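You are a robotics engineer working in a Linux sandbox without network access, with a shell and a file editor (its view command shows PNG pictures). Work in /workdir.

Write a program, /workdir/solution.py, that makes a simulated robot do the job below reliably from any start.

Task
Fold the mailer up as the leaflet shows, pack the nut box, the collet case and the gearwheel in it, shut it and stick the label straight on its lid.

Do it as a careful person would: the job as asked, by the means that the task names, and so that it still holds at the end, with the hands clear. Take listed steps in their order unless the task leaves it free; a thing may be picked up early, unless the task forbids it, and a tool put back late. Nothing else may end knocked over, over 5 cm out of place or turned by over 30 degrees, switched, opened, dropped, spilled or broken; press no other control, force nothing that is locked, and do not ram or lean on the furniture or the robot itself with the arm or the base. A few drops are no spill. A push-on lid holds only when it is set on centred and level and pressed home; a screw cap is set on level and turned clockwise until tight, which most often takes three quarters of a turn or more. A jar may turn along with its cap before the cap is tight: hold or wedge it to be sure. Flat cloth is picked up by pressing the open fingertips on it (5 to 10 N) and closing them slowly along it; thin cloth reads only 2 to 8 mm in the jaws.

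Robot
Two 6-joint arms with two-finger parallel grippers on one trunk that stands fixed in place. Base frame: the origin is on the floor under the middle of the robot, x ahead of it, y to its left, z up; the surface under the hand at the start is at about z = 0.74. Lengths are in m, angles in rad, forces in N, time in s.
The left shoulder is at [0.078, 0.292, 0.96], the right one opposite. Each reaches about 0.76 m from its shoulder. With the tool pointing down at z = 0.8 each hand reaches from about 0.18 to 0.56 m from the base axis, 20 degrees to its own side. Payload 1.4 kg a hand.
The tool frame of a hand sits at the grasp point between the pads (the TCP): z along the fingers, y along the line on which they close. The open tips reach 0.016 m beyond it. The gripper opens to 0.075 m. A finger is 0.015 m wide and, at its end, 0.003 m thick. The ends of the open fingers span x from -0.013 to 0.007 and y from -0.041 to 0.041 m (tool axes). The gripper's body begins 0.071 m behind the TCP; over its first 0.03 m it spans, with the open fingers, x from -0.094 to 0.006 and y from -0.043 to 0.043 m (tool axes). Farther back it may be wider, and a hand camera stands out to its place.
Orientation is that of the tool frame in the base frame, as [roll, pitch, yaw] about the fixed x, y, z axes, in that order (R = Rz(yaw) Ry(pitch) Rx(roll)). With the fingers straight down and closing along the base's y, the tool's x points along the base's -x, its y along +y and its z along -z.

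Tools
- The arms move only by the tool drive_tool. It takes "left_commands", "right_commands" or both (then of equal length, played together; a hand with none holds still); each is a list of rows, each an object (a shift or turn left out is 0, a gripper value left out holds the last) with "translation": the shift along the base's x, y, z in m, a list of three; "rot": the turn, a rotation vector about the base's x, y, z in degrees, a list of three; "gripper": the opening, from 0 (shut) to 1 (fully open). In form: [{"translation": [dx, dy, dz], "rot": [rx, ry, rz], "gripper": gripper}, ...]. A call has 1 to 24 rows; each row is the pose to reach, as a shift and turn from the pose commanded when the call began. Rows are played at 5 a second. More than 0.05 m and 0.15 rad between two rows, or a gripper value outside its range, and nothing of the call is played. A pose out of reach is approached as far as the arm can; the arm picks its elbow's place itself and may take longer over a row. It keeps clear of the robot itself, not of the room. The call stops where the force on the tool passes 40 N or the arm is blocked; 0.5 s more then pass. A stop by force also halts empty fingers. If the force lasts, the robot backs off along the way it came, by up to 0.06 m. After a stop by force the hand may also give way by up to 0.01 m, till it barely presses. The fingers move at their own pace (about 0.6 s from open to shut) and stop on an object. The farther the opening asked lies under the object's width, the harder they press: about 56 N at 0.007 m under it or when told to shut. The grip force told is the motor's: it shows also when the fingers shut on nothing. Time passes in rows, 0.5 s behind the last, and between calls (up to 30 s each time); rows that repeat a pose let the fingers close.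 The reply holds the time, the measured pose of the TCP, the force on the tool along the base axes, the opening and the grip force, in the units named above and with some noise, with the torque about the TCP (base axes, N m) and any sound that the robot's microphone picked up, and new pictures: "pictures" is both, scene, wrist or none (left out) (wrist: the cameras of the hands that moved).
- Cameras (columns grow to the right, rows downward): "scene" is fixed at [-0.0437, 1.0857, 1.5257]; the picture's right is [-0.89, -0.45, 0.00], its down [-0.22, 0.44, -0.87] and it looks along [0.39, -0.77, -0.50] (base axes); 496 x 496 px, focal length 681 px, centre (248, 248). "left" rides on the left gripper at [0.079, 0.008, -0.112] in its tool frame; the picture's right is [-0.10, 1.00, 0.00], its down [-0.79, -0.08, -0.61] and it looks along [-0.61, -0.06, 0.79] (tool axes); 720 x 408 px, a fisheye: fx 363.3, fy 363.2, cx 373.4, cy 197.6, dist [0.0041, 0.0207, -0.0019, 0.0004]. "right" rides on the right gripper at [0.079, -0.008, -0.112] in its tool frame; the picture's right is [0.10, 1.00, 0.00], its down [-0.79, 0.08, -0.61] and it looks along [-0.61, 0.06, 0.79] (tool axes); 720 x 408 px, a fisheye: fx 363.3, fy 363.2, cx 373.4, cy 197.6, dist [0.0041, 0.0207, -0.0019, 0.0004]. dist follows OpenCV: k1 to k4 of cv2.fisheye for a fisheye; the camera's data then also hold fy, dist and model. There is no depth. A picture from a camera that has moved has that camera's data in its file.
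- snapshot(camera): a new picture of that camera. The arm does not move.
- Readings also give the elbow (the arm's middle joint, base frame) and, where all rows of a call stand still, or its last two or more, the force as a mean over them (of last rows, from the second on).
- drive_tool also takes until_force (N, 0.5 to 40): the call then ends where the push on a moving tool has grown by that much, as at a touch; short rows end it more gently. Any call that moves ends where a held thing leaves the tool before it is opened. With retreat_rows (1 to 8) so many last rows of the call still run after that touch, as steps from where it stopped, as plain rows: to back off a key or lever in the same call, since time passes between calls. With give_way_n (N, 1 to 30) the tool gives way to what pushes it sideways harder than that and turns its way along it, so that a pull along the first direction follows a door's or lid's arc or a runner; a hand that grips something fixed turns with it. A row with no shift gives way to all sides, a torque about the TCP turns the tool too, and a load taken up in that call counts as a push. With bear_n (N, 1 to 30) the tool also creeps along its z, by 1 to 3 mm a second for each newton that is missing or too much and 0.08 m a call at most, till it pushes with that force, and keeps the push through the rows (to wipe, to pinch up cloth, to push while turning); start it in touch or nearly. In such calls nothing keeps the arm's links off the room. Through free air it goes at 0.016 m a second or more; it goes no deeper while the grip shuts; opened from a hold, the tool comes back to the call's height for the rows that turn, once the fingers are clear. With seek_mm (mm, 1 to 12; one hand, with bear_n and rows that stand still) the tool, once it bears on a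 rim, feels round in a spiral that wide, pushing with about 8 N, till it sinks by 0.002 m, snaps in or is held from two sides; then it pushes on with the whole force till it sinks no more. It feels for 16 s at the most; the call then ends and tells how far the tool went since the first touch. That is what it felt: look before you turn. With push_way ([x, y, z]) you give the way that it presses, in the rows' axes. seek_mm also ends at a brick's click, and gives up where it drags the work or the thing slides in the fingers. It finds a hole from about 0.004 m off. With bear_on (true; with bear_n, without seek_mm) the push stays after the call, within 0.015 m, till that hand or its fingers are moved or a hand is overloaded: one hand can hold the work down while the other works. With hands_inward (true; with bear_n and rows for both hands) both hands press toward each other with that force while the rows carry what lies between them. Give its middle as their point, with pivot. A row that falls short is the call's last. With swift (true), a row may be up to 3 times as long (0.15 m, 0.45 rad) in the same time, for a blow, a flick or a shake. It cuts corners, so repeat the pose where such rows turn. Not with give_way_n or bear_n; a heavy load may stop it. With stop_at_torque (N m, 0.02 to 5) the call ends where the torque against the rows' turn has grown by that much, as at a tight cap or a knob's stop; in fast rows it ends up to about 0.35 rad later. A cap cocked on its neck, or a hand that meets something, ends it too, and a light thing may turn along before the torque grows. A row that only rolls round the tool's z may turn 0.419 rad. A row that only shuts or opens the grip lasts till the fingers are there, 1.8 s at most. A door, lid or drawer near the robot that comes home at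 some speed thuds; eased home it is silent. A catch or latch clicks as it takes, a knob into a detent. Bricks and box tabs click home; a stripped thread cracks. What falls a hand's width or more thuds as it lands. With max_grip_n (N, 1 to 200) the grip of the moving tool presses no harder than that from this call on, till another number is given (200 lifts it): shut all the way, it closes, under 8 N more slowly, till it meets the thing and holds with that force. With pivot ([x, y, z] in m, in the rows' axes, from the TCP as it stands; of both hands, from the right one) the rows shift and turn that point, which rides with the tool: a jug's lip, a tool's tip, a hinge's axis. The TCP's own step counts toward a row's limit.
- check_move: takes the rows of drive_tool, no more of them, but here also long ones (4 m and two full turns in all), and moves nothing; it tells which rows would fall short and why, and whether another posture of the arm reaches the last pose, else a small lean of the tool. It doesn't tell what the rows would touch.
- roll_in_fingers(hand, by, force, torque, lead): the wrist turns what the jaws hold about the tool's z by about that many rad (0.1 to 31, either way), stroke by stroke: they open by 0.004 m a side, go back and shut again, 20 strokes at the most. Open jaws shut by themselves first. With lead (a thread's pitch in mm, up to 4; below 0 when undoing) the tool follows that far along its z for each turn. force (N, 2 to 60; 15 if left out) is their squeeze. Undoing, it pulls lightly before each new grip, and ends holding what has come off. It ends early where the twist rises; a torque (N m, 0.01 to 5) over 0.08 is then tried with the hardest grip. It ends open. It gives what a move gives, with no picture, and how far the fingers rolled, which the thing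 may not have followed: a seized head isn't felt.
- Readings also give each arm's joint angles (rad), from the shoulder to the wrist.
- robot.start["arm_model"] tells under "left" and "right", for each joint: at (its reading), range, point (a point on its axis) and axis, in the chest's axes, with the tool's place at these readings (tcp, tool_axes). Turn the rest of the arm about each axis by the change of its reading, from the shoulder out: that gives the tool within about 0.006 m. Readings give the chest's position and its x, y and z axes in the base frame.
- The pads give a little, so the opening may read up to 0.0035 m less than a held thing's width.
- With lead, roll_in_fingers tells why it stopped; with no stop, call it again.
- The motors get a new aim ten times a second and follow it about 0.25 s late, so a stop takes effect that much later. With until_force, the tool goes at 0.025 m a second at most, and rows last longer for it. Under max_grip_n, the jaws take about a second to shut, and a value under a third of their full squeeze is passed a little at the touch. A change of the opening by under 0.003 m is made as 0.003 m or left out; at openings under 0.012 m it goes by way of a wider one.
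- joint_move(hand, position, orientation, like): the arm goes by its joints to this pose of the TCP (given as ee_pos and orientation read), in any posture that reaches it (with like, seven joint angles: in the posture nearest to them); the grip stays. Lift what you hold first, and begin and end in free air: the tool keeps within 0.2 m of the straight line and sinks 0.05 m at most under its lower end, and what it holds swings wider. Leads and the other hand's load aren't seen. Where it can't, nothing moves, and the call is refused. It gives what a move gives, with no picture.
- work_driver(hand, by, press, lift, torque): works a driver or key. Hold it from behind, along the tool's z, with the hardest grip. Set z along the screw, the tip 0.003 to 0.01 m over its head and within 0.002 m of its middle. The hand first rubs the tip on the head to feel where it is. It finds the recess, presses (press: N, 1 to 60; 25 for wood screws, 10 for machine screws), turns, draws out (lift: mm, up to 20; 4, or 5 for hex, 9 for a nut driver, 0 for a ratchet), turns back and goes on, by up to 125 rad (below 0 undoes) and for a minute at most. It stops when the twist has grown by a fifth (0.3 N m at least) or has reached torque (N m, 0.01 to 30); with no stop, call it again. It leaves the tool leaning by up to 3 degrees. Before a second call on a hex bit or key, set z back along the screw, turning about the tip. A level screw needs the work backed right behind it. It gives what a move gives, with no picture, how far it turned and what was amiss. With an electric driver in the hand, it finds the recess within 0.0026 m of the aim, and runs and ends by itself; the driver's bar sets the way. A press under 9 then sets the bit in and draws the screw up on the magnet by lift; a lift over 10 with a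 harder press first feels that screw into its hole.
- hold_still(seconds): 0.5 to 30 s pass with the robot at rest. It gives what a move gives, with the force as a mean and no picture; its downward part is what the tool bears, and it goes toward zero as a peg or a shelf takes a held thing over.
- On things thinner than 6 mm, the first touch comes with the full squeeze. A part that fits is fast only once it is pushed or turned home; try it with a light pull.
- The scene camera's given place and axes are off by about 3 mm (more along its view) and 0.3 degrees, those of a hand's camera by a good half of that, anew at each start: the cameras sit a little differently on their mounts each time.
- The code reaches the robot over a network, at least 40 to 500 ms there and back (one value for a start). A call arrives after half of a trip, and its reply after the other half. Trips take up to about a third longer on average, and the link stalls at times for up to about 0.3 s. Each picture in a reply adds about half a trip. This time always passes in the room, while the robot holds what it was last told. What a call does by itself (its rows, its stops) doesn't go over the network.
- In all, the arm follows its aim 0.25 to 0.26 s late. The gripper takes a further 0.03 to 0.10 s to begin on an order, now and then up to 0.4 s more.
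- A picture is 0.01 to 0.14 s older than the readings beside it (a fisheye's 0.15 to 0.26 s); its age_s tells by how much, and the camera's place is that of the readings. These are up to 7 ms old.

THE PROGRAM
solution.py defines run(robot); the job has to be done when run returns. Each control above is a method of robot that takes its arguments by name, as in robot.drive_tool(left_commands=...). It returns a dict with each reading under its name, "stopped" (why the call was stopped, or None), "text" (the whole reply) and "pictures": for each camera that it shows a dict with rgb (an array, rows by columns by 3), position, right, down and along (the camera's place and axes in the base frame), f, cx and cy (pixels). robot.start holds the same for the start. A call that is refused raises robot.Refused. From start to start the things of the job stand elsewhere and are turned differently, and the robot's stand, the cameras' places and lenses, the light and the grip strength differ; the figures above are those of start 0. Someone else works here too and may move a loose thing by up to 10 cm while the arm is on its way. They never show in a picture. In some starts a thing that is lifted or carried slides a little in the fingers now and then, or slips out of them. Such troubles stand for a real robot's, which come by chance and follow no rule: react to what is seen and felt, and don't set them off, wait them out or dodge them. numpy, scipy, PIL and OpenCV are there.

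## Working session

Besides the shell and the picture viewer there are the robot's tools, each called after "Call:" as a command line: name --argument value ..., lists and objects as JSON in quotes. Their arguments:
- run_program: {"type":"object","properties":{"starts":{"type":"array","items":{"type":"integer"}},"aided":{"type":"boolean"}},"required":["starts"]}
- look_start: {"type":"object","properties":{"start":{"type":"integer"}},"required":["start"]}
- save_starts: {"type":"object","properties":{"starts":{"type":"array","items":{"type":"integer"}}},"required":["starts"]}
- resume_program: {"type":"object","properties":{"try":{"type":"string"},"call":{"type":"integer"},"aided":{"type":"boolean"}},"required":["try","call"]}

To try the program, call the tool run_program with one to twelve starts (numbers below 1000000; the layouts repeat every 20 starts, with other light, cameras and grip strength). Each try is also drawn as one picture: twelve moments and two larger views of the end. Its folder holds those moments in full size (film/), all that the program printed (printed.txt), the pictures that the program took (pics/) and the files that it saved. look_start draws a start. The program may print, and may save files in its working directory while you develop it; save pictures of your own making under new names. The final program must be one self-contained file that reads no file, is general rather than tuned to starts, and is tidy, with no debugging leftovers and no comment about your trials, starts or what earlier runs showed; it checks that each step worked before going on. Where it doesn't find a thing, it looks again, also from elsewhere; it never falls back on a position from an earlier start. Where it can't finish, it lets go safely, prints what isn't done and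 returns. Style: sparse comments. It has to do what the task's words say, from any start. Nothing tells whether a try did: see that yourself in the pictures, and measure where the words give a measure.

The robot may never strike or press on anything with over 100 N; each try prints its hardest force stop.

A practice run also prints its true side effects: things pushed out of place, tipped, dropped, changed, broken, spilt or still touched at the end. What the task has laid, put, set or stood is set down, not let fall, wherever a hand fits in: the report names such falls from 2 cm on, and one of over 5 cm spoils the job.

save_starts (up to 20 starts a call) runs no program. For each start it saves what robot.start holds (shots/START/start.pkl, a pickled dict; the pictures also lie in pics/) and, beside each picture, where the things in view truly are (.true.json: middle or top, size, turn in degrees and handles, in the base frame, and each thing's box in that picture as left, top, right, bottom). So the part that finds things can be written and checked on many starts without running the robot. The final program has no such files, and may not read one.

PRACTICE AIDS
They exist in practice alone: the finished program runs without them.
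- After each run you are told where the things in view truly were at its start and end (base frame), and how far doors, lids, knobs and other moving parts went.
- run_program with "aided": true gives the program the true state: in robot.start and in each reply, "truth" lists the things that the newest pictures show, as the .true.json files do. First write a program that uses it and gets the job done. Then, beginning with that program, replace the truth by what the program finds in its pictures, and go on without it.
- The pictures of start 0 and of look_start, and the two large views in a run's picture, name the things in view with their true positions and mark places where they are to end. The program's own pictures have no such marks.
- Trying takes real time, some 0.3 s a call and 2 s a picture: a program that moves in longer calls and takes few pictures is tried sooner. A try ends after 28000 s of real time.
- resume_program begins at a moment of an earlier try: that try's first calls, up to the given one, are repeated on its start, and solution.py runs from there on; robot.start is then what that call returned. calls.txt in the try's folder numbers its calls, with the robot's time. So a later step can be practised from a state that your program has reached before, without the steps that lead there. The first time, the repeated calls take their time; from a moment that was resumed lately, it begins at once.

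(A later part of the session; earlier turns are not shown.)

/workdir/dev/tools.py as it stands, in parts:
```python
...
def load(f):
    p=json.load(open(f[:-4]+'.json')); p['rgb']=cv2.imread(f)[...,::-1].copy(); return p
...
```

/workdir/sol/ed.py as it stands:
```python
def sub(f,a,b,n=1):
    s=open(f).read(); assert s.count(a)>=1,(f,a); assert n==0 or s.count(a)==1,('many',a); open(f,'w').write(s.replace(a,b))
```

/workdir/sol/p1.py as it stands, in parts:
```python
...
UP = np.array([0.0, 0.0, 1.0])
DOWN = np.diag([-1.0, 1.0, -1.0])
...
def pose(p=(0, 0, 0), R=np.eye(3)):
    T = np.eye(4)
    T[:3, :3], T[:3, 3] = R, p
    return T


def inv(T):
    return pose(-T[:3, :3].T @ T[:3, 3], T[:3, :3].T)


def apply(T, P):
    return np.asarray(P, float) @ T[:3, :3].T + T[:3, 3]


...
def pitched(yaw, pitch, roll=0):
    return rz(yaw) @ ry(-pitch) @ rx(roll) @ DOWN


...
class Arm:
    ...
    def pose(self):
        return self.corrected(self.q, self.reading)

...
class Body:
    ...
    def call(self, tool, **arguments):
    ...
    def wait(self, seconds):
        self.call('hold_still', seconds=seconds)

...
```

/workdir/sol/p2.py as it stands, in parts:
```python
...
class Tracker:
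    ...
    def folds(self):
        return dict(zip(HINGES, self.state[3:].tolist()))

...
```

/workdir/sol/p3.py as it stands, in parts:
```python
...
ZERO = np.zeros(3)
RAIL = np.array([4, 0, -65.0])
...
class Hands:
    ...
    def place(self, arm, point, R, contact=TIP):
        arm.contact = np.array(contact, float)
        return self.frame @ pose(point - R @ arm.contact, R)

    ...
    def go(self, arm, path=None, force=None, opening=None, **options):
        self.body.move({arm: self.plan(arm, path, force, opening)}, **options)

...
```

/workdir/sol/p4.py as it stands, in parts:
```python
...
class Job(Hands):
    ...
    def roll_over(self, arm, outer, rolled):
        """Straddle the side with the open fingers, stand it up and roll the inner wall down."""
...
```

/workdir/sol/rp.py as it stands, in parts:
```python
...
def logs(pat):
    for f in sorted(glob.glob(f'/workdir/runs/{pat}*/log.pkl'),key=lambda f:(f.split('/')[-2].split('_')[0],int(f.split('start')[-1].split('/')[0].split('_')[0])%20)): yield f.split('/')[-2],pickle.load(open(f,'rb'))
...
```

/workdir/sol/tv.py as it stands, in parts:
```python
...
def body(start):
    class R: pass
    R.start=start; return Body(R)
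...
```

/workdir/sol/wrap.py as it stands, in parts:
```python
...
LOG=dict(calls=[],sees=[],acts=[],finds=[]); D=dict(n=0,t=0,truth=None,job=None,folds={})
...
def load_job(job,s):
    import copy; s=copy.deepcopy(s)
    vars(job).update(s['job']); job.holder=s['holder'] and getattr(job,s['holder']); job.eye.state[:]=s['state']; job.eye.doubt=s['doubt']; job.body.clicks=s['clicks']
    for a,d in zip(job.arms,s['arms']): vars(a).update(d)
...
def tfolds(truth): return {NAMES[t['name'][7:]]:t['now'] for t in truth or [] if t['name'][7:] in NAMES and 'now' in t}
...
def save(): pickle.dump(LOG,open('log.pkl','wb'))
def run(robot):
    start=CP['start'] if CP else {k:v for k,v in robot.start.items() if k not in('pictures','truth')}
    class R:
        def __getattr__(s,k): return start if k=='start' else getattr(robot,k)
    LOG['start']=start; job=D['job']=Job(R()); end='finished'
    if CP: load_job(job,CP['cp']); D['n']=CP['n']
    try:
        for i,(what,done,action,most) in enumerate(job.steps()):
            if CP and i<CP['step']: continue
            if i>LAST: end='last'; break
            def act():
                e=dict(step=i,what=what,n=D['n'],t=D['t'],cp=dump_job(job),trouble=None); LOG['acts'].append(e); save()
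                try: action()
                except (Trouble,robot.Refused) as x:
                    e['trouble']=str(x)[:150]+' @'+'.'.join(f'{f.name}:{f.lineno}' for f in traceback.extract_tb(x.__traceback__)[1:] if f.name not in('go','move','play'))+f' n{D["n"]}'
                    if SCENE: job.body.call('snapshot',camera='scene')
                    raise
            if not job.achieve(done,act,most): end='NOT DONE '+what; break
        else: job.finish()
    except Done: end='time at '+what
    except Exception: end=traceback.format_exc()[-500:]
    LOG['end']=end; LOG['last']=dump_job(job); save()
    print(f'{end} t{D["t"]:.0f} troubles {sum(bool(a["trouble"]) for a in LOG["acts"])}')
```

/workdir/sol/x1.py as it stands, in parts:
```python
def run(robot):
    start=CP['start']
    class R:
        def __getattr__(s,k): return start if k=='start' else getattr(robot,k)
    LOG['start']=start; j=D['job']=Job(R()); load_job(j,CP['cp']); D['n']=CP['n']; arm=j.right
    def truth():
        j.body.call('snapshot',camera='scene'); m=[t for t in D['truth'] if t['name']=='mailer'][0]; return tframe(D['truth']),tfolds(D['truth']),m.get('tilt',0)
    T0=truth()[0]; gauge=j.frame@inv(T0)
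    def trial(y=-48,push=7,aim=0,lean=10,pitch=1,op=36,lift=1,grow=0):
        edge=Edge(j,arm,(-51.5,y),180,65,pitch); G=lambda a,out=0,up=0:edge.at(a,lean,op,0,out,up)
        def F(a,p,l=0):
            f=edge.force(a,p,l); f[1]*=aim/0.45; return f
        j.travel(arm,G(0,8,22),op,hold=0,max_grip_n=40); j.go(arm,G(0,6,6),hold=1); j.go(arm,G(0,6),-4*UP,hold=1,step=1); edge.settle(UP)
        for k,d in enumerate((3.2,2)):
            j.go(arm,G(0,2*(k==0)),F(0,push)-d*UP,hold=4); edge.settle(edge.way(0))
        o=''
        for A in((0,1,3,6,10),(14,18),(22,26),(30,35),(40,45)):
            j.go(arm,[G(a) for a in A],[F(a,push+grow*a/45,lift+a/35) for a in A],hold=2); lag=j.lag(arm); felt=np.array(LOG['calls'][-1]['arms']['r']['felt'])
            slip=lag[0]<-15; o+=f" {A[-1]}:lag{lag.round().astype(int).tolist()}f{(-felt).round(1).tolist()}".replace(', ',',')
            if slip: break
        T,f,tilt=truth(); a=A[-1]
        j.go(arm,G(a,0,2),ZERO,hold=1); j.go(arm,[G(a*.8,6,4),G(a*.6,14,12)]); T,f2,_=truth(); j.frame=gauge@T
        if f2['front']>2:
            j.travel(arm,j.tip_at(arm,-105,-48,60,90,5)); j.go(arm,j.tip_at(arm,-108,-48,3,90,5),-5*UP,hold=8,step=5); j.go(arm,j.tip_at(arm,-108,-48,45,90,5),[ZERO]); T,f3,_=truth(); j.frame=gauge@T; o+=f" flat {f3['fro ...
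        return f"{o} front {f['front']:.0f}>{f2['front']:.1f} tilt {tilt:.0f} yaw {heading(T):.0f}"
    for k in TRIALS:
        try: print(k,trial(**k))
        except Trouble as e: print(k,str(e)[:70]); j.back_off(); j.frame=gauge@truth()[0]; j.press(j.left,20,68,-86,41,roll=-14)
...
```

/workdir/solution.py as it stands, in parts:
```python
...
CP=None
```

View /workdir/v/b.png

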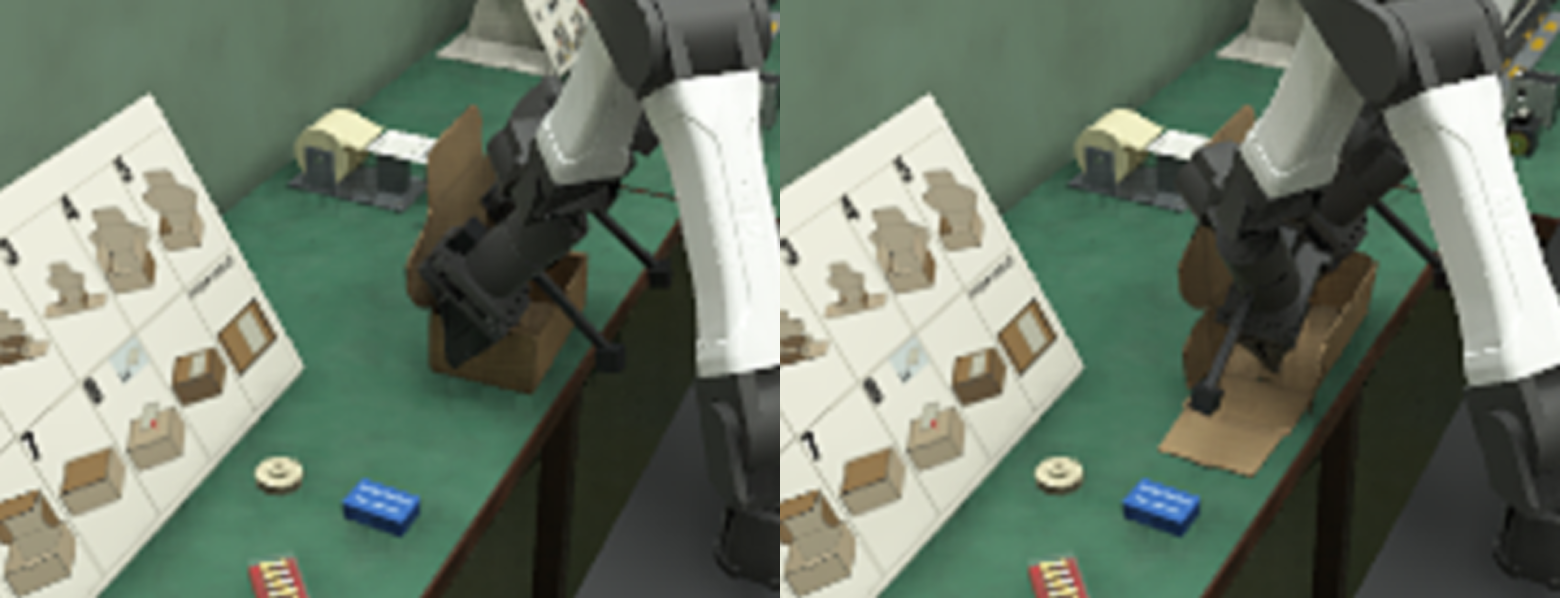

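```bash
cd /workdir/dev; sed -n 87,135p ops3.py; sed -n 25,62p ops4.py; ls /workdir/runs | sort -n | tail -70 | tr '\n' ' '
```

```text
def roll_over(j,h):
    sg=SIDE[h]; n='RL'[sg>0]; key='inner'+n; t0=j.folds[key]+j.folds.get('top'+n,0); o0=j.folds['outer'+n]
    R=lambda roll,p=33:rx(-sg*roll)@ry(-p)@DOWN
    W=lambda o,t,roll,gap=0:touch(j,h,key,(-5,sg*195),R(roll),gap,**side_folds(n,o,t))
    G=W(o0,t0,25,8)[0]; j.go(h,[pose([0,sg*0.01,0.04])@G,G],0,f=(0,0,0),hold=1,max_grip_n=30)
    K=[(o0+3,t0+10,25),(o0+8,65,20),(o0+12,85,15),(o0+12,105,10),(o0+12,168-o0-2,5)]
    j.go(h,[W(*k)[0] for k in K],f=[W(*k)[1]*0.7 for k in K],step=0.015,hold=1); j.see('over',h); o,t=K[-1][:2]
    j.save('h')
    def S(o,t,roll=None,op=None):
        T=frames(np.eye(4),side_folds(n,o,t)); A=apply(T[key],[0.008,sg*0.197,0])*1e3; B=apply(T['outer'+n],[0.008,sg*0.131,0])*1e3; B[2]=min(B[2],A[2])
        if roll is None: roll=math.degrees(math.atan2(A[2]-B[2],abs(B[1]-A[1])))
        if op is None: op=np.linalg.norm(A-B)
        return j.P(h,A+[0,0,3*abs(cos(o+t))],R(roll),np.array([-3,-sg*op/2,16.])),op
    def do(K,tag,**kw):
        G=[S(*k) for k in K]; P=[];O=[]; A,a=j.b.goal[h],j.op(h)
        for B,c in G:
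            m=max(steps(A,B,0.006,0.1),int(abs(c-a)/8)+1); P+=[lerp(A,B,i/m) for i in range(1,m+1)]; O+=list(np.linspace(a,c,m+1)[1:]); A,a=B,c
        j.go(h,P,O,hold=2,**kw); j.see(tag,h)
    do([(o,t,5,70),(o,t,37,70)],'open',f=(0,0,-0.7))
    do([(o,t),(75,105),(90,92)],'carry',f=(0,-sg*1.2,-0.5))
    do([(90,110),(90,130)],'down',f=(0,-sg*0.7,-1))
    do([(90,150)],'down',f=(0,0,-0.5))
    j.save('i')
    latch(j,h)
def latch(j,h):
    sg=SIDE[h]; W=lambda x,z,p=38:j.P(h,(x,sg*80.5,z),ry(-p)@DOWN,np.array([4,0,16.]))
    j.go(h,W(12,42,33),26,f=(0,0,0),hold=1,max_grip_n=15); j.see('a',h)
    j.go(h,[W(20,26),W(24,16)],hold=2,step=0.005); j.see('b',h)
    j.go(h,g=0,hold=6); j.see('shut',h); print('     ',j.look('scene',False))
    j.go(h,g=14,hold=4); j.go(h,W(24,6),f=(0,0,-10),hold=4); j.see('press',h)
    j.go(h,g=0,hold=6); j.see('shut',h); print('     ',j.look('scene',False))
    j.go(h,g=30,hold=4); j.go(h,W(24,16),f=(0,0,0),hold=2); j.see('free',h)
def upright(j,h,end):
    sg=SIDE[h]; ex=1 if end=='back' else -1; R=tilt(45,90,50,sg) if ex>0 else tilt(100,87,40,sg)
    W=lambda a,gap=0,y=70:touch(j,h,end,(ex*(51.5+32),sg*y),R,gap,**{end:a}); a=j.folds[end]
    G=pose(j.V(0,sg*0.07,0.01))@W(a,12)[0]; j.go(h,[pose([0,0,0.07])@G,G,W(a,12)[0]],0,f=(0,0,0),hold=1); j.see('by',h,False)
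    j.go(h,[W(a)[0],W(93)[0]],f=W(90)[1]*1.5,hold=3,step=0.006); j.see('up',h,'scene')
    j.go(h,[W(a,12)[0],G,pose([0,0,0.07])@G],f=[(0,0,0)],hold=1); j.see('rest',h,'scene')
def flatten(j,h):
    sg=SIDE[h]; key='inner'+'RL'[sg>0]; W=lambda a,gap=0:touch(j,h,key,(-20,sg*200),rx(sg*15)@ry(-10)@DOWN,gap,True,**{key:a})
    a=j.folds[key]; G=W(a,10)[0]; j.go(h,[pose([0,0,0.04])@G,G],0,f=(0,0,0),hold=1,max_grip_n=20)
    A=np.linspace(a,0,6); j.go(h,[W(a)[0] for a in A],f=[W(a)[1]*1 for a in A]); j.go(h,W(0)[0],f=(0,0,-4),hold=2); j.wait(4)
    j.go(h,[W(10)[0],W(20,8)[0]],f=[(0,0,0)]); j.go(h,pose([0,0,0.07])@j.b.goal[h],hold=1); j.see('flat',h,move=True)
def sweep(j,h,hinge,az,length,a0,top,pitch,lean,deep=18,push=4,wait=6,back=0.62):
    """Shut fingers get under a panel's free edge and push it round."""
    e=Edge(j,h,hinge,az,length,pitch); d0=min(length*sin(a0)+1.5,deep)
    def W(a,out=0,up=0):
        l=lean(a); d=float(np.interp(a,[52,76],[d0,deep])); e.length=length
        if a>101-l: e.length=length-d; d=0
    def get(k): j.folds[k]=0; j.see('rest',h,move=True); return j.folds[k]
    a=j.folds.get('inner'+n,0)
    if a<10: pry(j,h,(-33,sg*153.5),sg*90,64.6,10); a=get('inner'+n); assert a>8
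    swing(j,h,(-25,sg*155.1),sg*90,63,a+1,170,21,lambda a:np.interp(a,[90,150],[25,10]),1.2,6,18); assert get('inner'+n)>70; j.save('n1')
    swing(j,h,(-28,sg*83.2),sg*90,72.5,1,52,21,lambda a:18,2.5); a=get('outer'+n); assert a>8
    swing(j,h,(-28,sg*83.2),sg*90,72.5,a+1,92,21,lambda a:25,2.5,6,24); assert get('outer'+n)>35; j.save('n2')
def latch(j,h):
    sg=SIDE[h]; b=j.b; G=lambda z,y=82:j.P(h,(-24,sg*y,z),ry(-41)@DOWN,RAIL); b.heard.clear()
    j.go(h,j.P(h,(4,sg*76,40),ry(-38)@DOWN,np.array([4,0,16.])),30,f=(0,0,0),hold=1,max_grip_n=4); j.see('a',h)
    j.go(h,G(79,80),hold=1,step=0.006); j.go(h,g=21,hold=3); j.see('b',h)
    j.go(h,G(71),f=(0,0,-4),step=0.001,hold=1); j.go(h,G(70),f=(3,0,-18),hold=4); j.go(h,g=10,hold=6); j.see('in',h)
    for f in(27,30,32,34,34):
        j.go(h,G(70),f=(f/5,0,-f),hold=4); j.wait(2); j.see(f'{f} {b.last[h+"_wrist_force"]}',h)
        if not b.heard: j.go(h,g=20,hold=4); j.wait(2); j.see('open',h)
        if not b.heard: j.go(h,g=10,hold=6); j.see('in',h)
        if b.heard: break
    j.go(h,G(76),f=(0,0,0),hold=3); j.go(h,g=30,hold=3); j.see('free',h)
    return bool(b.heard)
def pry(j,h,hinge,az,length,pitch,top=50,lean=12,push=7):
    """The pad of the open gripper lifts a flat panel by friction on its edge."""
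    e=Edge(j,h,hinge,az,length,pitch); down=-4*UP; W=lambda a,out=0,up=0:e.at(a,lean,0,out,up)
    j.go(h,[W(0,9,50),W(0,6,6)],e.op,f=(0,0,0),hold=1,max_grip_n=40)
    j.go(h,W(0,6),f=down,hold=1,step=0.001); e.zero(UP)
    j.go(h,[W(0,4),W(0,1)],f=e.force(0,push)+down,hold=3,step=0.0015); j.see('contact',h,False); e.zero(e.u(0))
    A=[0,1,3,6]+list(range(10,top+1,5))
    j.go(h,[W(a) for a in A],f=[e.force(a,push,1+a/40) for a in A],hold=1); ok=j.grip(h)>0.6; j.see('top',h)
    if ok: j.wait(2)
    j.go(h,W(top),f=(0,0,0),hold=1)
    j.go(h,[W(a,2+3*k) for k,a in enumerate(np.linspace(top,top*0.5,5))]+[W(top/2,20,35)],hold=1)
    return ok
063_start9 064_start9 065_start9 066_start9 067_start9 068_start9 069_start9 070_start9 071_start9 072_start9 073_start9 074_start9 075_start9 076_start9 077_start9 078_start9 079_start9 080_start9 081_start9 082_start9 083_start9 084_start9 085_start9 086_start9 087_start9 088_start9 089_start9 090_start9 091_start9 092_start9 093_start9 094_start9 095_start0 095_start14 095_start3 096_start14 096_start3 096_start9 097_start10 097_start14 097_start2 097_start9 098_start0 098_start1 098_start10 098_start12 098_start13 098_start16 098_start17 098_start2 098_start5 098_start9 099_start14 099_start2 099_start5 099_start9 100_start2 100_start5 100_start9 101_start2 102_start5 103_start14 103_start2 103_start5 103_start9 104_start5 105_start0 105_start2 105_start5 105_start9 
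```

```bash
cd /workdir/runs; for f in $(grep -l "click" */printed.txt | sort -n); do echo "== $f"; grep -n -B3 "click" $f | cut -c1-220 | head -12; done | head -120
```

```text
== 077_start9/printed.txt
7-27 [-4.1, 0.6, 23.7] tip 6.3 n263 p -24,-84,69 lag 0,0,1 F 5.1,0.6,-26.4 op 9.9 g 0.2 | M [0.368, -0.057, 0.741] 1 0 back 81 beR 90 feL -9 feR 90 innerR 111 outerR 90 topR 68
8-31 [-4.0, 1.7, 26.1] tip 4.6 n266 p -25,-84,68 lag 1,1,2 F 5.3,0.5,-29.2 op 9.9 g 0.0 | M [0.368, -0.057, 0.741] 1 0 back 81 beR 90 feL -9 feR 90 innerR 108 outerR 90 topR 71
9-open n268 p -25,-79,67 lag 1,-4,3 F 4.8,-0.7,-27.4 op 23.5 g 0.1 | M [0.368, -0.057, 0.742] 1 0 back 81 beR 89 feL -9 feR 89 innerR 102 outerR 90 topR 77
10:  TEXT 270 ['heard: click']
== 080_start9/printed.txt
46-  TEXT 383 ['stopped in row 5 (left hand): the held thing left the tool; the commanded pose is now the measured one']
47-in n385 p -25,80,75 lag 1,2,-5 F 5.1,-0.5,-20.8 op 16.3 g 2.6 | M [0.376, -0.06, 0.741] 3 0 back 88 beL 90 beR 90 feL 90 feR 90 innerL 126 innerR 98 outerL 90 outerR 90 topL 46 topR 83
48-  TEXT 387 ['stopped in row 5 (left hand): the held thing left the tool; the commanded pose is now the measured one']
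49:  TEXT 388 ['heard: click']
```

```bash
cd /workdir/runs; for r in 074 075 076 077 078 080; do echo "== $r"; grep -v "^$" ${r}_start9/printed.txt | grep -i "top[RL]\|TEXT" | tail -14 | sed 's/M \[[^]]*\]//; s/back [0-9]* //; s/be[LR] [0-9-]* //g; s/fe[LR] [0-9-]* //g' | cut -c1-170; done
```

```text
== 074
a n247 p 30,-80,16 lag -0,0,-1 F 0.5,0.1,-1.2 op 15.6 g 4.4 |  3 0 front 80 innerR 123 outerR 90 topR 49
  TEXT 249 ['stopped in row 4 (right hand): the held thing left the tool; the commanded pose is now the measured one']
touch n249 p -12,-81,74 lag 0,0,0 F 0.0,0.0,0.0 op 15.0 g 1.9 |  3 0 front 80 innerR 121 outerR 90 topR 52
10 [1.1, -0.5, 7.5] n251 p -14,-81,66 lag 2,1,2 F -0.3,0.2,-8.9 op 15.0 g 0.4 |  3 0 front 80 innerR 120 outerR 90 topR 54
16 [0.7, 1.3, 12.1] n253 p -14,-81,65 lag 2,2,3 F -0.7,0.3,-14.2 op 14.6 g 0.6 |  3 0 front 80 innerR 118 outerR 90 topR 58
22 [1.9, 1.8, 18.4] n255 p -16,-82,63 lag 4,2,5 F -0.7,0.4,-19.6 op 14.6 g 0.0 |  3 0 front 80 innerR 113 outerR 90 topR 62
27 [2.2, 0.9, 21.0] n257 p -19,-83,62 lag 7,3,6 F -0.8,0.4,-24.2 op 14.6 g 0.1 |  3 0 front 80 innerR 112 outerR 90 topR 64
31 [2.5, 1.4, 25.8] n259 p -19,-84,60 lag 7,4,8 F -1.5,0.3,-26.9 op 14.6 g 0.0 |  3 0 front 80 innerR 110 outerR 90 topR 65
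  TEXT 261 ["right hand out of reach, approached as far as the arm can: row 3 (row 3: the arm would meet the robot's body; short by 0.004 m and 0.017 rad)"]
34 [1.5, 1.1, 23.5] n261 p -19,-84,60 lag 7,4,8 F -1.6,0.2,-29.9 op 14.6 g 0.0 |  3 0 front 80 innerR 107 outerR 90 topR 68
shut n263 p -19,-86,60 lag 7,6,8 F -1.7,0.6,-30.0 op 9.2 g 19.2 |  3 0 front 81 innerR 110 outerR 90 topR 70
up n265 p -13,-82,71 lag 1,3,4 F -1.5,0.4,3.4 op 8.8 g 17.6 |  1 2 front 81 innerR 111 outerR 90 topR 69
open n267 p -7,-78,77 lag -5,-1,-2 F -1.4,-0.1,0.7 op 39.9 g 0.0 |  3 0 innerR 106 outerR 88 topR 46
== 075
a n247 p -15,-79,76 lag 3,-0,0 F 1.5,-0.2,-1.5 op 19.4 g 2.0 |  5 0 innerR 123 outerR 90 topR 45
touch n249 p -23,-78,71 lag 11,-2,-1 F 8.4,1.0,-13.9 op 18.9 g 0.0 |  6 0 innerR 117 outerR 90 topR 52
10 [-9.6, 0.2, 17.1] n251 p -24,-78,70 lag 12,-2,-1 F 8.8,1.2,-20.7 op 18.9 g 0.1 |  6 0 innerR 113 outerR 90 topR 58
16 [-5.6, 3.1, 21.8] n253 p -24,-78,69 lag 12,-1,0 F 7.6,1.0,-25.3 op 18.7 g 0.1 |  6 0 innerR 107 outerR 90 topR 63
22 [-6.5, 1.4, 26.5] n255 p -25,-79,66 lag 13,-1,3 F 6.2,0.7,-28.9 op 18.9 g 0.1 |  6 0 innerR 103 outerR 89 topR 68
27 [-5.5, 3.5, 29.7] n257 p -29,-80,62 lag 17,1,7 F 5.1,0.3,-32.1 op 18.9 g 0.0 |  7 0 innerR 100 outerR 89 topR 71
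31 [-6.6, 2.5, 33.3] n259 p -30,-81,61 lag 18,1,8 F 4.5,0.2,-35.2 op 18.9 g 0.1 |  7 0 innerR 98 outerR 89 topR 73
shut n261 p -30,-82,61 lag 18,2,8 F 4.7,0.4,-35.9 op 15.5 g 16.9 |  7 0 innerR 101 outerR 90 topR 73
up n263 p -22,-80,71 lag 10,1,4 F 3.9,0.0,-2.5 op 11.1 g 14.5 |  7 0 innerR 109 outerR 90 topR 69
open n265 p -17,-80,73 lag 5,0,2 F 2.2,-0.2,-1.8 op 30.1 g 0.5 |  7 0 innerR 111 outerR 90 topR 56
away n267 p -13,-79,147 lag 1,-0,3 F -0.9,-0.7,1.8 op 29.9 g 0.1 |  7 0 innerR 80 outerR 52 topR 35 wingR 20
== 076
touch n253 p -33,-79,72 lag 3,-1,-1 F 1.9,0.3,-6.6 op 15.8 g 0.4 |  2 0 innerR 121 outerR 90 topR 52
10 [-1.8, 0.0, 13.7] tip 8.5 n256 p -33,-80,71 lag 3,-0,-1 F 2.3,0.6,-13.2 op 15.6 g 0.1 |  2 0 innerR 116 outerR 90 topR 57
16 [-1.0, 1.7, 14.8] tip 7.2 n259 p -34,-80,70 lag 4,-0,0 F 1.9,0.5,-18.3 op 15.6 g 0.0 |  2 0 innerR 113 outerR 90 topR 61
22 [-1.2, 0.5, 20.3] tip 5.0 n262 p -35,-80,68 lag 5,0,2 F 1.5,0.4,-23.2 op 15.6 g 0.0 |  2 0 innerR 104 outerR 90 topR 70
27 [-0.4, 0.6, 25.9] tip 2.2 n265 p -37,-82,66 lag 7,2,4 F 1.1,0.4,-27.2 op 15.6 g 0.1 |  2 0 innerR 102 outerR 89 topR 72
  TEXT 267 ["right hand out of reach, approached as far as the arm can: row 3 (row 3: the arm would meet the robot's body; short by 0.005 m and"]
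31 [0.3, 1.3, 25.6] tip 1.4 n268 p -37,-82,65 lag 7,2,5 F 0.5,0.2,-30.3 op 15.6 g 0.9 |  2 0 innerR 102 outerR 89 topR 72
  TEXT 270 ["right hand out of reach, approached as far as the arm can: row 2 (row 2: the arm would meet the robot's body; short by 0.004 m and"]
34 [0.0, 1.5, 25.9] tip 1.4 n271 p -37,-82,65 lag 7,2,5 F 0.4,0.3,-33.3 op 15.8 g 0.5 |  2 0 innerR 102 outerR 89 topR 72
shut n274 p -38,-82,65 lag 8,2,5 F 0.4,0.3,-33.3 op 11.6 g 12.6 |  2 0 innerR 108 outerR 90 topR 69
shut n278 p -38,-84,64 lag 8,4,6 F 0.2,0.6,-33.3 op 8.8 g 18.8 |  2 0 front 81 innerR 110 outerR 90 topR 70
up n280 p -27,-81,73 lag -3,1,2 F -2.7,-0.5,4.3 op 8.8 g 19.2 |  4 1 front 81 innerR 110 outerR 90 topR 70
open n282 p -17,-74,77 lag -13,-6,-2 F -7.8,-2.6,8.3 op 29.9 g 0.4 |  6 0 innerR 109 outerR 89 topR 49
away n284 p -13,-72,154 lag -17,-8,-4 F -9.5,-3.0,7.7 op 29.9 g 0.1 |  6 0 front 81 innerR 79 topR 35 wingR 22
== 077
a n248 p -24,-83,82 lag -0,-1,-2 F 1.8,0.1,-2.9 op 35.5 g 0.4 |  1 0 innerR 120 outerR 90 topR 40
a n251 p -23,-81,81 lag -1,-2,-3 F 0.7,-0.6,-1.7 op 21.1 g 0.5 |  1 0 innerR 124 outerR 90 topR 42
touch n253 p -24,-79,73 lag -0,-4,-2 F 1.2,-0.8,-5.7 op 20.7 g 0.1 |  1 0 innerR 122 outerR 90 topR 45
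16 n255 p -25,-80,72 lag 1,-4,-2 F 4.3,-0.2,-17.9 op 20.7 g 0.0 |  1 0 innerR 119 outerR 90 topR 49
in n257 p -24,-83,70 lag 0,-0,-0 F 3.3,0.6,-17.0 op 10.0 g 0.0 |  1 0 innerR 116 outerR 90 topR 63
22 [-3.1, 0.8, 19.0] tip 7.4 n260 p -25,-84,70 lag 1,0,0 F 4.5,0.6,-22.4 op 9.9 g 0.1 |  1 0 innerR 115 outerR 90 topR 64
27 [-4.1, 0.6, 23.7] tip 6.3 n263 p -24,-84,69 lag 0,0,1 F 5.1,0.6,-26.4 op 9.9 g 0.2 |  1 0 innerR 111 outerR 90 topR 68
31 [-4.0, 1.7, 26.1] tip 4.6 n266 p -25,-84,68 lag 1,1,2 F 5.3,0.5,-29.2 op 9.9 g 0.0 |  1 0 innerR 108 outerR 90 topR 71
open n268 p -25,-79,67 lag 1,-4,3 F 4.8,-0.7,-27.4 op 23.5 g 0.1 |  1 0 innerR 102 outerR 90 topR 77
  TEXT 270 ['heard: click']
in n270 p -25,-84,67 lag 1,1,3 F 4.6,0.3,-28.2 op 10.9 g 0.3 |  1 0 innerR 99 outerR 90 topR 80
up n272 p -23,-83,75 lag -1,-1,0 F -0.9,-0.4,1.4 op 10.9 g 0.8 |  2 0 innerR 101 outerR 90 topR 79
open n274 p -23,-83,74 lag -1,-0,1 F -1.0,-0.4,1.6 op 29.9 g 0.0 |  2 0 innerR 101 outerR 90 topR 78
away n276 p -24,-85,148 lag 0,1,2 F -1.1,-0.2,1.7 op 29.9 g 0.0 |  3 0 innerR 101 outerR 90 topR 78 wingR 15
== 078
held n310 p -27,61,14 lag 8,-6,4 F -0.5,-2.4,-1.1 op 0.0 g 29.0 |  3 0 front 89 innerR 100 outerR 90 topR 81
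rest n313 p -27,147,75 lag 5,-5,6 F -0.2,0.1,1.8 op 0.0 g 29.2 |  3 0 innerR 100 outerR 90 topR 81
top n320 p -28,184,51 lag 3,2,3 F -0.3,1.7,3.0 op 0.0 g 29.0 |  3 0 front 89 innerR 99 outerR 90 topR 81 wingR 11
rest n324 p -29,233,69 lag 4,-3,5 F -0.5,1.4,3.4 op 0.0 g 28.8 |  3 0 front 89 innerR 99 lid -2 outerR 90 topR 81 wingR 11
top n337 p -31,95,10 lag 6,-4,3 F 0.5,0.7,0.4 op 0.0 g 28.4 |  3 0 innerR 99 outerR 90 topR 82 wingR 11
rest n341 p -30,172,108 lag 5,-4,6 F -0.1,1.3,1.9 op 0.0 g 28.9 |  3 0 front 89 innerR 98 outerR 90 topR 82 wingR 11
top n348 p -33,120,59 lag 5,1,4 F 0.2,1.4,2.1 op 0.0 g 28.8 |  3 0 innerR 98 outerR 90 topR 82
rest n352 p -33,169,72 lag 5,-4,6 F -0.6,1.8,3.7 op 0.0 g 29.2 |  3 0 front 89 innerR 98 outerR 90 topR 82 wingR 11
top n361 p -31,74,74 lag 3,-1,1 F 0.3,0.7,0.3 op 0.0 g 29.0 |  3 0 front 89 innerR 98 outerR 90 topR 82 wingR 11
rest n365 p -32,154,100 lag 4,-5,5 F -0.1,1.1,1.5 op 0.0 g 28.8 |  3 0 front 89 innerR 98 outerR 90 topR 83 wingR 11
  TEXT 367 ['stopped in row 7 (left hand): the force on the tool passed its limit at 40 N (the readings are from after the stop); the commanded']
by n367 p -18,222,49 lag 0,0,0 F 0.0,0.0,0.0 op 72.1 g 0.0 |  4 1 front 89 innerR 98 lid -2 outerR 90 topR 82 wingR 10
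  TEXT 369 ['stopped in row 4 (left hand): the force on the tool passed its limit at 56 N (the readings are from after the stop); the commanded']
on n369 p -18,225,48 lag 0,0,0 F 0.0,0.0,0.0 op 72.1 g 0.1 |  4 1 front 89 innerR 98 lid -2 outerR 90 topR 82 wingR 10
== 080
by n367 p -0,103,97 lag 2,-2,-2 F 2.9,-4.8,-4.4 op 71.7 g 0.0 |  3 0 innerL 92 innerR 98 outerL 50 outerR 90 topR 83
on n369 p 8,88,85 lag 0,-1,2 F -0.5,0.0,0.2 op 51.9 g 0.2 |  3 0 innerL 97 innerR 98 outerL 56 outerR 90 topL 2 topR 83
carry n371 p 5,43,72 lag 3,-3,4 F 0.1,-1.5,-0.2 op 51.9 g 0.7 |  3 0 innerL 103 innerR 98 outerL 86 outerR 90 topL 2 topR 83
  TEXT 373 ['the left forearm leant on something, up to 6 N']
down n373 p 6,47,51 lag 2,-1,-2 F 1.0,-0.8,-2.3 op 37.6 g 0.5 |  3 0 innerL 128 innerR 98 outerL 90 outerR 90 topL 4 topR 83
down n375 p 9,56,41 lag -1,-1,-4 F 1.0,-0.7,-2.6 op 28.6 g 1.2 |  3 0 front 88 innerL 142 innerR 98 outerL 90 outerR 90 topL 6 topR 83
a n377 p 3,72,39 lag 1,4,1 F -0.2,1.0,1.3 op 28.6 g 1.2 |  3 0 front 88 innerL 141 innerR 98 outerL 90 outerR 90 topL 6 topR 83
b n380 p -31,74,89 lag 7,6,-10 F 5.6,-0.8,-7.3 op 28.9 g 2.2 |  3 0 innerL 138 innerR 98 outerL 90 outerR 90 topL 15 topR 83
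  TEXT 383 ['stopped in row 5 (left hand): the held thing left the tool; the commanded pose is now the measured one']
in n385 p -25,80,75 lag 1,2,-5 F 5.1,-0.5,-20.8 op 16.3 g 2.6 |  3 0 innerL 126 innerR 98 outerL 90 outerR 90 topL 46 topR 83
  TEXT 387 ['stopped in row 5 (left hand): the held thing left the tool; the commanded pose is now the measured one']
  TEXT 388 ['heard: click']
27 [-6.1, -0.1, 29.1] n389 p -25,84,66 lag 1,-2,4 F 4.4,0.6,-24.2 op 10.0 g 0.1 |  3 0 innerL 90 innerR 97 outerL 90 outerR 90 topL 91 topR 83
free n392 p -23,81,73 lag -1,1,3 F -1.2,0.9,2.3 op 30.3 g 0.0 |  3 0 innerL 90 innerR 97 outerL 90 outerR 90 topL 89 topR 83
```

```bash
cd /workdir/sol; export OMP_NUM_THREADS=1 OPENBLAS_NUM_THREADS=1; cat > t34.py <<'E'
import sys; from rp import *
from scipy.spatial.transform import Rotation as Ro
for name,L in logs(sys.argv[1]):
    for c in L['calls']:
        if int(sys.argv[2])<=c['n']<=int(sys.argv[3]) and c['tool']=='drive_tool':
            h=sys.argv[4]; a=c['arms'][h]; T=inv(c['frame'])@a['pose']; e=Ro.from_matrix(T[:3,:3]@DOWN.T).as_euler('xyz',degrees=True)
            o=c['arms']['l' if h=='r' else 'r']; U=inv(c['frame'])@o['pose']
            print(c['n'],'rail',v(apply(T,[4,0,-65])),'tip',v(apply(T,[4,0,16])),'rpy',v(e),'felt',v(a['felt']),'f',v(a['force']),'o%.1f g%.1f'%(a['opening'],a['grip']),'| other',v(apply(U,o['contact'])),v(o['felt']),*c['heard'])
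E
python3 t34.py 105_start0 424 457 l; python3 t34.py 105_start0 302 312 r;  python3 t34.py 105_start9 465 485 l
```

```text
424 rail (-44,73,102) tip (5,73,38) rpy (-1,-38,0) felt (0,0,0) f (0,0,0) o28.7 g0.5 | other (-30,-81,69) (-2,0,22)
425 rail (-28,75,85) tip (25,73,23) rpy (-1,-41,-0) felt (-1,-1,2) f (0,0,0) o28.7 g0.6 | other (-30,-81,69) (-2,2,22)
426 rail (-27,76,84) tip (25,75,23) rpy (-1,-40,0) felt (-2,0,2) f (0,0,0) o25.4 g4.0 | other (-30,-81,69) (-2,1,22)
427 rail (-26,78,75) tip (28,77,14) rpy (-1,-42,0) felt (-2,-1,4) f (0,0,-4) o21.8 g4.8 | other (-30,-81,69) (-1,1,22)
428 rail (-26,79,73) tip (27,78,11) rpy (-0,-41,-0) felt (-4,-1,19) f (3,0,-18) o21.1 g0.9 | other (-30,-81,69) (-0,1,21)
429 rail (-26,81,72) tip (27,81,11) rpy (1,-41,-0) felt (-5,-1,17) f (3,0,-18) o14.2 g4.3 | other (-30,-81,69) (-1,1,21)
430 rail (-27,84,70) tip (26,85,8) rpy (1,-41,-1) felt (-6,-2,25) f (5,0,-27) o10.2 g1.5 | other (-30,-81,69) (0,3,21)
432 rail (-26,80,70) tip (27,80,9) rpy (-0,-41,1) felt (-5,-3,25) f (5,0,-27) o19.8 g0.0 | other (-30,-81,69) (-2,1,21)
434 rail (-26,81,69) tip (27,82,8) rpy (0,-41,0) felt (-6,-1,26) f (5,0,-27) o14.5 g4.0 | other (-30,-81,69) (-1,1,22)
435 rail (-27,83,67) tip (25,84,5) rpy (1,-41,0) felt (-6,-3,27) f (6,0,-30) o14.5 g3.5 | other (-30,-81,69) (-1,1,22)
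437 rail (-27,82,67) tip (26,82,5) rpy (-0,-41,0) felt (-6,-2,26) f (6,0,-30) o20.5 g0.2 | other (-30,-81,69) (-1,1,22)
439 rail (-27,84,67) tip (25,84,5) rpy (0,-40,-0) felt (-5,-2,29) f (6,0,-30) o14.9 g3.7 | other (-30,-81,69) (-1,1,23)
440 rail (-27,84,64) tip (25,84,2) rpy (0,-40,-0) felt (-6,-1,29) f (6,0,-32) o14.9 g3.6 | other (-30,-81,69) (-0,1,22)
442 rail (-28,83,64) tip (24,83,1) rpy (-0,-40,0) felt (-5,-2,28) f (6,0,-32) o19.8 g0.1 | other (-30,-81,69) (-2,1,22)
444 rail (-27,84,64) tip (25,85,2) rpy (0,-40,0) felt (-6,-0,29) f (6,0,-32) o15.2 g6.6 | other (-30,-81,69) (-2,1,22)
445 rail (-28,85,63) tip (24,86,1) rpy (1,-40,-0) felt (-5,-1,31) f (7,0,-34) o14.9 g6.6 | other (-30,-81,69) (-1,1,21)
447 rail (-28,84,63) tip (24,84,1) rpy (1,-40,-0) felt (-6,-1,29) f (7,0,-34) o19.8 g0.1 | other (-30,-81,69) (-1,2,21)
449 rail (-28,85,63) tip (24,86,1) rpy (1,-40,-1) felt (-7,1,31) f (7,0,-34) o15.5 g7.3 | other (-30,-81,69) (-1,2,21)
450 rail (-28,85,63) tip (24,86,1) rpy (1,-40,-0) felt (-5,2,30) f (7,0,-34) o15.2 g5.9 | other (-30,-81,69) (-1,0,22)
452 rail (-28,84,63) tip (24,84,0) rpy (0,-40,-0) felt (-5,-2,29) f (7,0,-34) o20.1 g0.1 | other (-30,-81,69) (-1,1,22)
454 rail (-28,85,63) tip (24,85,1) rpy (0,-40,-0) felt (-6,1,30) f (7,0,-34) o15.5 g6.7 | other (-30,-81,69) (-2,1,20)
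455 rail (-22,83,74) tip (31,84,13) rpy (0,-41,0) felt (-1,2,0) f (0,0,0) o8.9 g45.1 | other (-27,-80,72) (0,0,0)
456 rail (-25,82,74) tip (28,81,13) rpy (-0,-41,-0) felt (-0,-1,-0) f (0,0,0) o10.6 g1.0 | other (-30,-81,69) (-4,0,27)
457 rail (-24,81,75) tip (29,80,14) rpy (-0,-41,0) felt (0,-0,-1) f (0,0,0) o30.4 g0.1 | other (-30,-81,69) (-4,2,25)
302 rail (-30,-75,84) tip (22,-73,22) rpy (1,-40,0) felt (-4,1,2) f (0,0,0) o28.7 g1.4 | other (-11,62,5) (-0,1,19)
303 rail (-29,-76,83) tip (23,-75,21) rpy (1,-40,0) felt (-2,0,3) f (0,0,0) o25.4 g3.7 | other (-11,62,5) (-2,1,20)
304 rail (-27,-77,77) tip (26,-75,15) rpy (1,-41,0) felt (0,1,0) f (0,0,-4) o21.1 g1.7 | other (-6,55,11) (1,-0,-0)
305 rail (-27,-78,75) tip (26,-77,14) rpy (1,-41,0) felt (-4,0,12) f (0,0,-4) o20.8 g1.2 | other (-11,63,3) (-1,2,23)
306 rail (-28,-79,74) tip (25,-77,13) rpy (1,-41,0) felt (-6,2,20) f (3,0,-18) o20.5 g0.2 | other (-11,63,3) (-1,2,24)
307 rail (-28,-82,73) tip (25,-83,11) rpy (-1,-41,1) felt (-6,1,21) f (3,0,-18) o9.2 g3.7 | other (-11,63,3) (-2,2,24)
308 rail (-29,-83,68) tip (23,-84,6) rpy (-1,-40,1) felt (-8,2,29) f (5,0,-27) o9.2 g4.2 | other (-11,63,3) (-2,1,22)
310 rail (-28,-79,69) tip (25,-78,8) rpy (-0,-41,1) felt (-7,2,26) f (5,0,-27) o20.1 g0.0 | other (-11,63,3) (-2,1,24) heard: click
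311 rail (-25,-82,75) tip (28,-81,13) rpy (0,-41,0) felt (0,1,-1) f (0,0,0) o20.1 g0.1 | other (-11,63,3) (-2,1,25)
312 rail (-25,-82,75) tip (28,-82,14) rpy (0,-41,0) felt (1,0,-1) f (0,0,0) o30.4 g0.2 | other (-11,63,3) (-1,2,24)
465 rail (-28,75,86) tip (25,73,24) rpy (-1,-41,-0) felt (-2,-0,2) f (0,0,0) o29.9 g2.2 | other (-31,-82,69) (-2,-0,21)
466 rail (-27,76,86) tip (25,74,25) rpy (-1,-40,-0) felt (-2,1,3) f (0,0,0) o26.9 g4.0 | other (-31,-82,69) (-2,0,20)
467 rail (-25,77,77) tip (28,75,17) rpy (-2,-42,0) felt (-0,-2,3) f (0,0,-4) o26.5 g2.2 | other (-31,-82,69) (-3,0,22)
468 rail (-24,79,76) tip (31,78,16) rpy (-1,-42,0) felt (-0,-1,-1) f (3,0,-18) o19.7 g3.8 | other (-27,-79,72) (0,-0,1)
469 rail (-24,80,72) tip (30,79,11) rpy (-0,-41,0) felt (-4,-0,20) f (3,0,-18) o19.2 g0.0 | other (-30,-81,68) (-2,1,22)
470 rail (-22,81,75) tip (33,82,16) rpy (1,-42,-0) felt (1,-2,1) f (3,0,-18) o13.1 g1.2 | other (-25,-78,72) (0,-1,0)
471 rail (-20,83,75) tip (35,84,16) rpy (1,-43,0) felt (-0,1,0) f (3,0,-18) o9.5 g5.3 | other (-24,-78,72) (0,-0,-0)
472 rail (-21,84,71) tip (32,85,11) rpy (1,-41,0) felt (-2,-1,17) f (3,0,-18) o9.2 g3.8 | other (-27,-80,68) (-2,1,21)
473 rail (-23,86,69) tip (31,88,8) rpy (1,-41,0) felt (-4,-2,26) f (5,0,-27) o9.2 g3.4 | other (-27,-80,68) (1,1,19)
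475 rail (-22,82,68) tip (31,83,8) rpy (-0,-41,1) felt (-3,-4,24) f (5,0,-27) o19.9 g0.2 | other (-27,-80,68) (0,2,21)
477 rail (-21,85,69) tip (33,86,9) rpy (1,-41,-0) felt (-5,1,26) f (5,0,-27) o8.7 g40.8 | other (-27,-80,68) (0,-1,20)
478 rail (-23,87,65) tip (30,88,4) rpy (2,-41,-1) felt (-5,1,27) f (6,0,-30) o8.7 g40.5 | other (-27,-80,68) (0,-0,21)
480 rail (-23,83,65) tip (30,84,4) rpy (1,-41,-0) felt (-5,-0,27) f (6,0,-30) o19.6 g0.1 | other (-27,-80,68) (1,0,20)
482 rail (-23,87,65) tip (30,88,4) rpy (1,-41,-1) felt (-5,0,28) f (6,0,-30) o11.1 g1.9 | other (-27,-80,68) (1,1,20)
483 rail (-23,86,64) tip (30,88,2) rpy (1,-41,-0) felt (-3,-2,26) f (6,0,-32) o12.9 g0.1 | other (-27,-80,68) (-0,0,20) heard: click
484 rail (-22,82,72) tip (31,82,11) rpy (-0,-41,1) felt (1,1,-1) f (0,0,0) o10.0 g0.2 | other (-27,-80,68) (-1,0,21)
485 rail (-23,84,72) tip (30,84,11) rpy (-0,-41,0) felt (0,0,-0) f (0,0,0) o29.9 g0.1 | other (-27,-80,68) (-1,1,21)
```

```bash
cd /workdir/sol; cat x1.py; python3 - <<'E'
from ed import sub
sub('mk',"""            r,n=v.split(':'); L=pickle.load(open(glob.glob(f'/workdir/runs/{r}/log.pkl')[0],'rb')); e=[e for e in L['acts'] if e['n']<=int(n)][-1]
            O['CP']='pickle.loads(__import__("base64").b64decode(%r))'%base64.b64encode(pickle.dumps(dict(start=L['start'],cp=e['cp'],n=e['n'],step=e['step']))); print('resume at call',e['n'],e['what'])""",
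"""            C=[]
            for w in v.split(','):
                r,n=w.split(':'); r=r if 'start' in r else r.replace('_','_start'); L=pickle.load(open(glob.glob(f'/workdir/runs/{r}/log.pkl')[0],'rb')); e=[e for e in L['acts'] if e['n']<=int(n)][-1]
                C.append(dict(start=L['start'],cp=e['cp'],n=e['n'],step=e['step'],t=e['t'],run=r)); print('resume',r,'at call',e['n'],e['what'])
            O['CP']='pickle.loads(__import__("zlib").decompress(__import__("base64").b64decode(%r)))'%base64.b64encode(__import__('zlib').compress(pickle.dumps(C)))""")
sub('wrap.py',"""def run(robot):
    start=CP['start']""","""def begin(robot):
    global CP
    if CP: CP=min(CP,key=lambda c:abs(c['t']-robot.start['clock'])); print('from',CP['run'],CP['n'])
    start=CP['start']""")
sub('wrap.py',"""job=D['job']=Job(R()); end='finished'
    if CP: load_job(job,CP['cp']); D['n']=CP['n']
""","""job=D['job']=Job(R())
    if CP: load_job(job,CP['cp']); D['n']=CP['n']; D['t']=CP['t']
    return job
EXP={}
def run(robot):
    job=begin(robot); end='finished'
    if CP and CP['run'] in EXP:
        try: EXP[CP['run']](job)
        except Exception: print(traceback.format_exc()[-400:])
        LOG['end']='exp'; return save()
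""")
E
cat > x2.py <<'E'
def film(job,tag,arm):
    r=job.body.call('snapshot',camera='scene'); f=tfolds(r['truth']); n=arm.name; c=[c for c in LOG['calls'] if c['arms'][n[0]]['felt'] is not None][-1]['arms'][n[0]]
    T=inv(job.frame)@arm.pose()
    print(tag,'o%.0f t%.0f i%.0f'%tuple(f.get(n+k,-1) for k in(' outer',' top',' inner')),'op%.1f g%.0f'%(arm.opening,arm.grip),'F%.0f'%c['felt'][2],'z%.0f tip%.0f'%(apply(T,RAIL)[2],apply(T,[4,0,16])[2]),'k%d'%job.body.clicks)
def lat(self):
    arm=self.left; name=arm.name; s=arm.side; F=lambda tag:film(self,tag,arm)
    outer, inner = self.folds[name + ' outer'], self.folds[name + ' inner'] + self.folds[name + ' top']
    self.roll_over(arm, outer, inner); F('rolled'); clicks=self.body.clicks
    G = lambda z, y=82: self.place(arm, [-24, s * y, z], pitched(0, 43), RAIL)
    self.go(arm, self.place(arm, [4, s * 76, 40], pitched(0, 38), [4, 0, 16]), ZERO, 30, hold=1, max_grip_n=10)
    self.go(arm, G(79, 80), hold=1, step=6); F('over')
    self.go(arm, opening=21, hold=3)
    self.go(arm, G(71), -4 * UP, step=1, hold=1); F('touch')
    self.go(arm, G(70), (2, 0, -14), hold=4); F('14')
    self.go(arm, opening=0, hold=6); F('shut')
    for f in (22,28,32,35):
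        self.go(arm, G(70), (f / 5, 0, -f), hold=4); F(f)
        self.body.wait(4); F('wait')
        if self.body.clicks>clicks: break
    self.go(arm, opening=13, hold=4); F('13')
    self.body.wait(4); F('wait')
    self.go(arm, opening=0, hold=6); F('shut')
    self.go(arm, G(76), ZERO, hold=3); F('up')
    self.go(arm, opening=30, hold=3); F('open')
EXP['105_start0']=lat
E
./mk SCENE=0 x=x2.py cp=105_0:416,105_9:489
```

```text
def run(robot):
    start=CP['start']
    class R:
        def __getattr__(s,k): return start if k=='start' else getattr(robot,k)
    LOG['start']=start; j=D['job']=Job(R()); load_job(j,CP['cp']); D['n']=CP['n']; arm=j.right
    def truth():
        j.body.call('snapshot',camera='scene'); m=[t for t in D['truth'] if t['name']=='mailer'][0]; return tframe(D['truth']),tfolds(D['truth']),m.get('tilt',0)
    T0=truth()[0]; gauge=j.frame@inv(T0)
    def trial(y=-48,push=7,aim=0,lean=10,pitch=1,op=36,lift=1,grow=0):
        edge=Edge(j,arm,(-51.5,y),180,65,pitch); G=lambda a,out=0,up=0:edge.at(a,lean,op,0,out,up)
        def F(a,p,l=0):
            f=edge.force(a,p,l); f[1]*=aim/0.45; return f
        j.travel(arm,G(0,8,22),op,hold=0,max_grip_n=40); j.go(arm,G(0,6,6),hold=1); j.go(arm,G(0,6),-4*UP,hold=1,step=1); edge.settle(UP)
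        for k,d in enumerate((3.2,2)):
            j.go(arm,G(0,2*(k==0)),F(0,push)-d*UP,hold=4); edge.settle(edge.way(0))
        o=''
        for A in((0,1,3,6,10),(14,18),(22,26),(30,35),(40,45)):
            j.go(arm,[G(a) for a in A],[F(a,push+grow*a/45,lift+a/35) for a in A],hold=2); lag=j.lag(arm); felt=np.array(LOG['calls'][-1]['arms']['r']['felt'])
            slip=lag[0]<-15; o+=f" {A[-1]}:lag{lag.round().astype(int).tolist()}f{(-felt).round(1).tolist()}".replace(', ',',')
            if slip: break
        T,f,tilt=truth(); a=A[-1]
        j.go(arm,G(a,0,2),ZERO,hold=1); j.go(arm,[G(a*.8,6,4),G(a*.6,14,12)]); T,f2,_=truth(); j.frame=gauge@T
        if f2['front']>2:
            j.travel(arm,j.tip_at(arm,-105,-48,60,90,5)); j.go(arm,j.tip_at(arm,-108,-48,3,90,5),-5*UP,hold=8,step=5); j.go(arm,j.tip_at(arm,-108,-48,45,90,5),[ZERO]); T,f3,_=truth(); j.frame=gauge@T; o+=f" flat {f3['front']:.1f}"
        return f"{o} front {f['front']:.0f}>{f2['front']:.1f} tilt {tilt:.0f} yaw {heading(T):.0f}"
    for k in TRIALS:
        try: print(k,trial(**k))
        except Trouble as e: print(k,str(e)[:70]); j.back_off(); j.frame=gauge@truth()[0]; j.press(j.left,20,68,-86,41,roll=-14)
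TRIALS=[dict(push=5),dict(push=6.5,aim=.45),dict(push=6.5),dict(push=7,y=-20),dict(push=9,y=-20),dict(push=9,aim=.2),dict(push=11,y=-20)]
resume 105_start0 at call 416 folding the left side
resume 105_start9 at call 456 folding the left side
```

```bash
cd /workdir/sol; python3 - <<'E'
from ed import sub
sub('mk',"""e=[e for e in L['acts'] if e['n']<=int(n)][-1]
""","""e=[e for e in L['acts']+([dict(cp=L['last'],n=L['calls'][-1]['n'],t=L['calls'][-1]['t'],step=L['acts'][-1]['step'],what='end')] if 'last' in L else []) if e['n']<=int(n)][-1]
""")
E
./mk SCENE=0 x=x2.py cp=105_0:416,105_9:489; sed -n '416p' ../runs/105_start0/calls.txt; tail -1 ../runs/105_start9/calls.txt
```

```text
resume 105_start0 at call 416 folding the left side
resume 105_start9 at call 489 end
416 1055.4 s snapshot
489 1197.2 s snapshot
```

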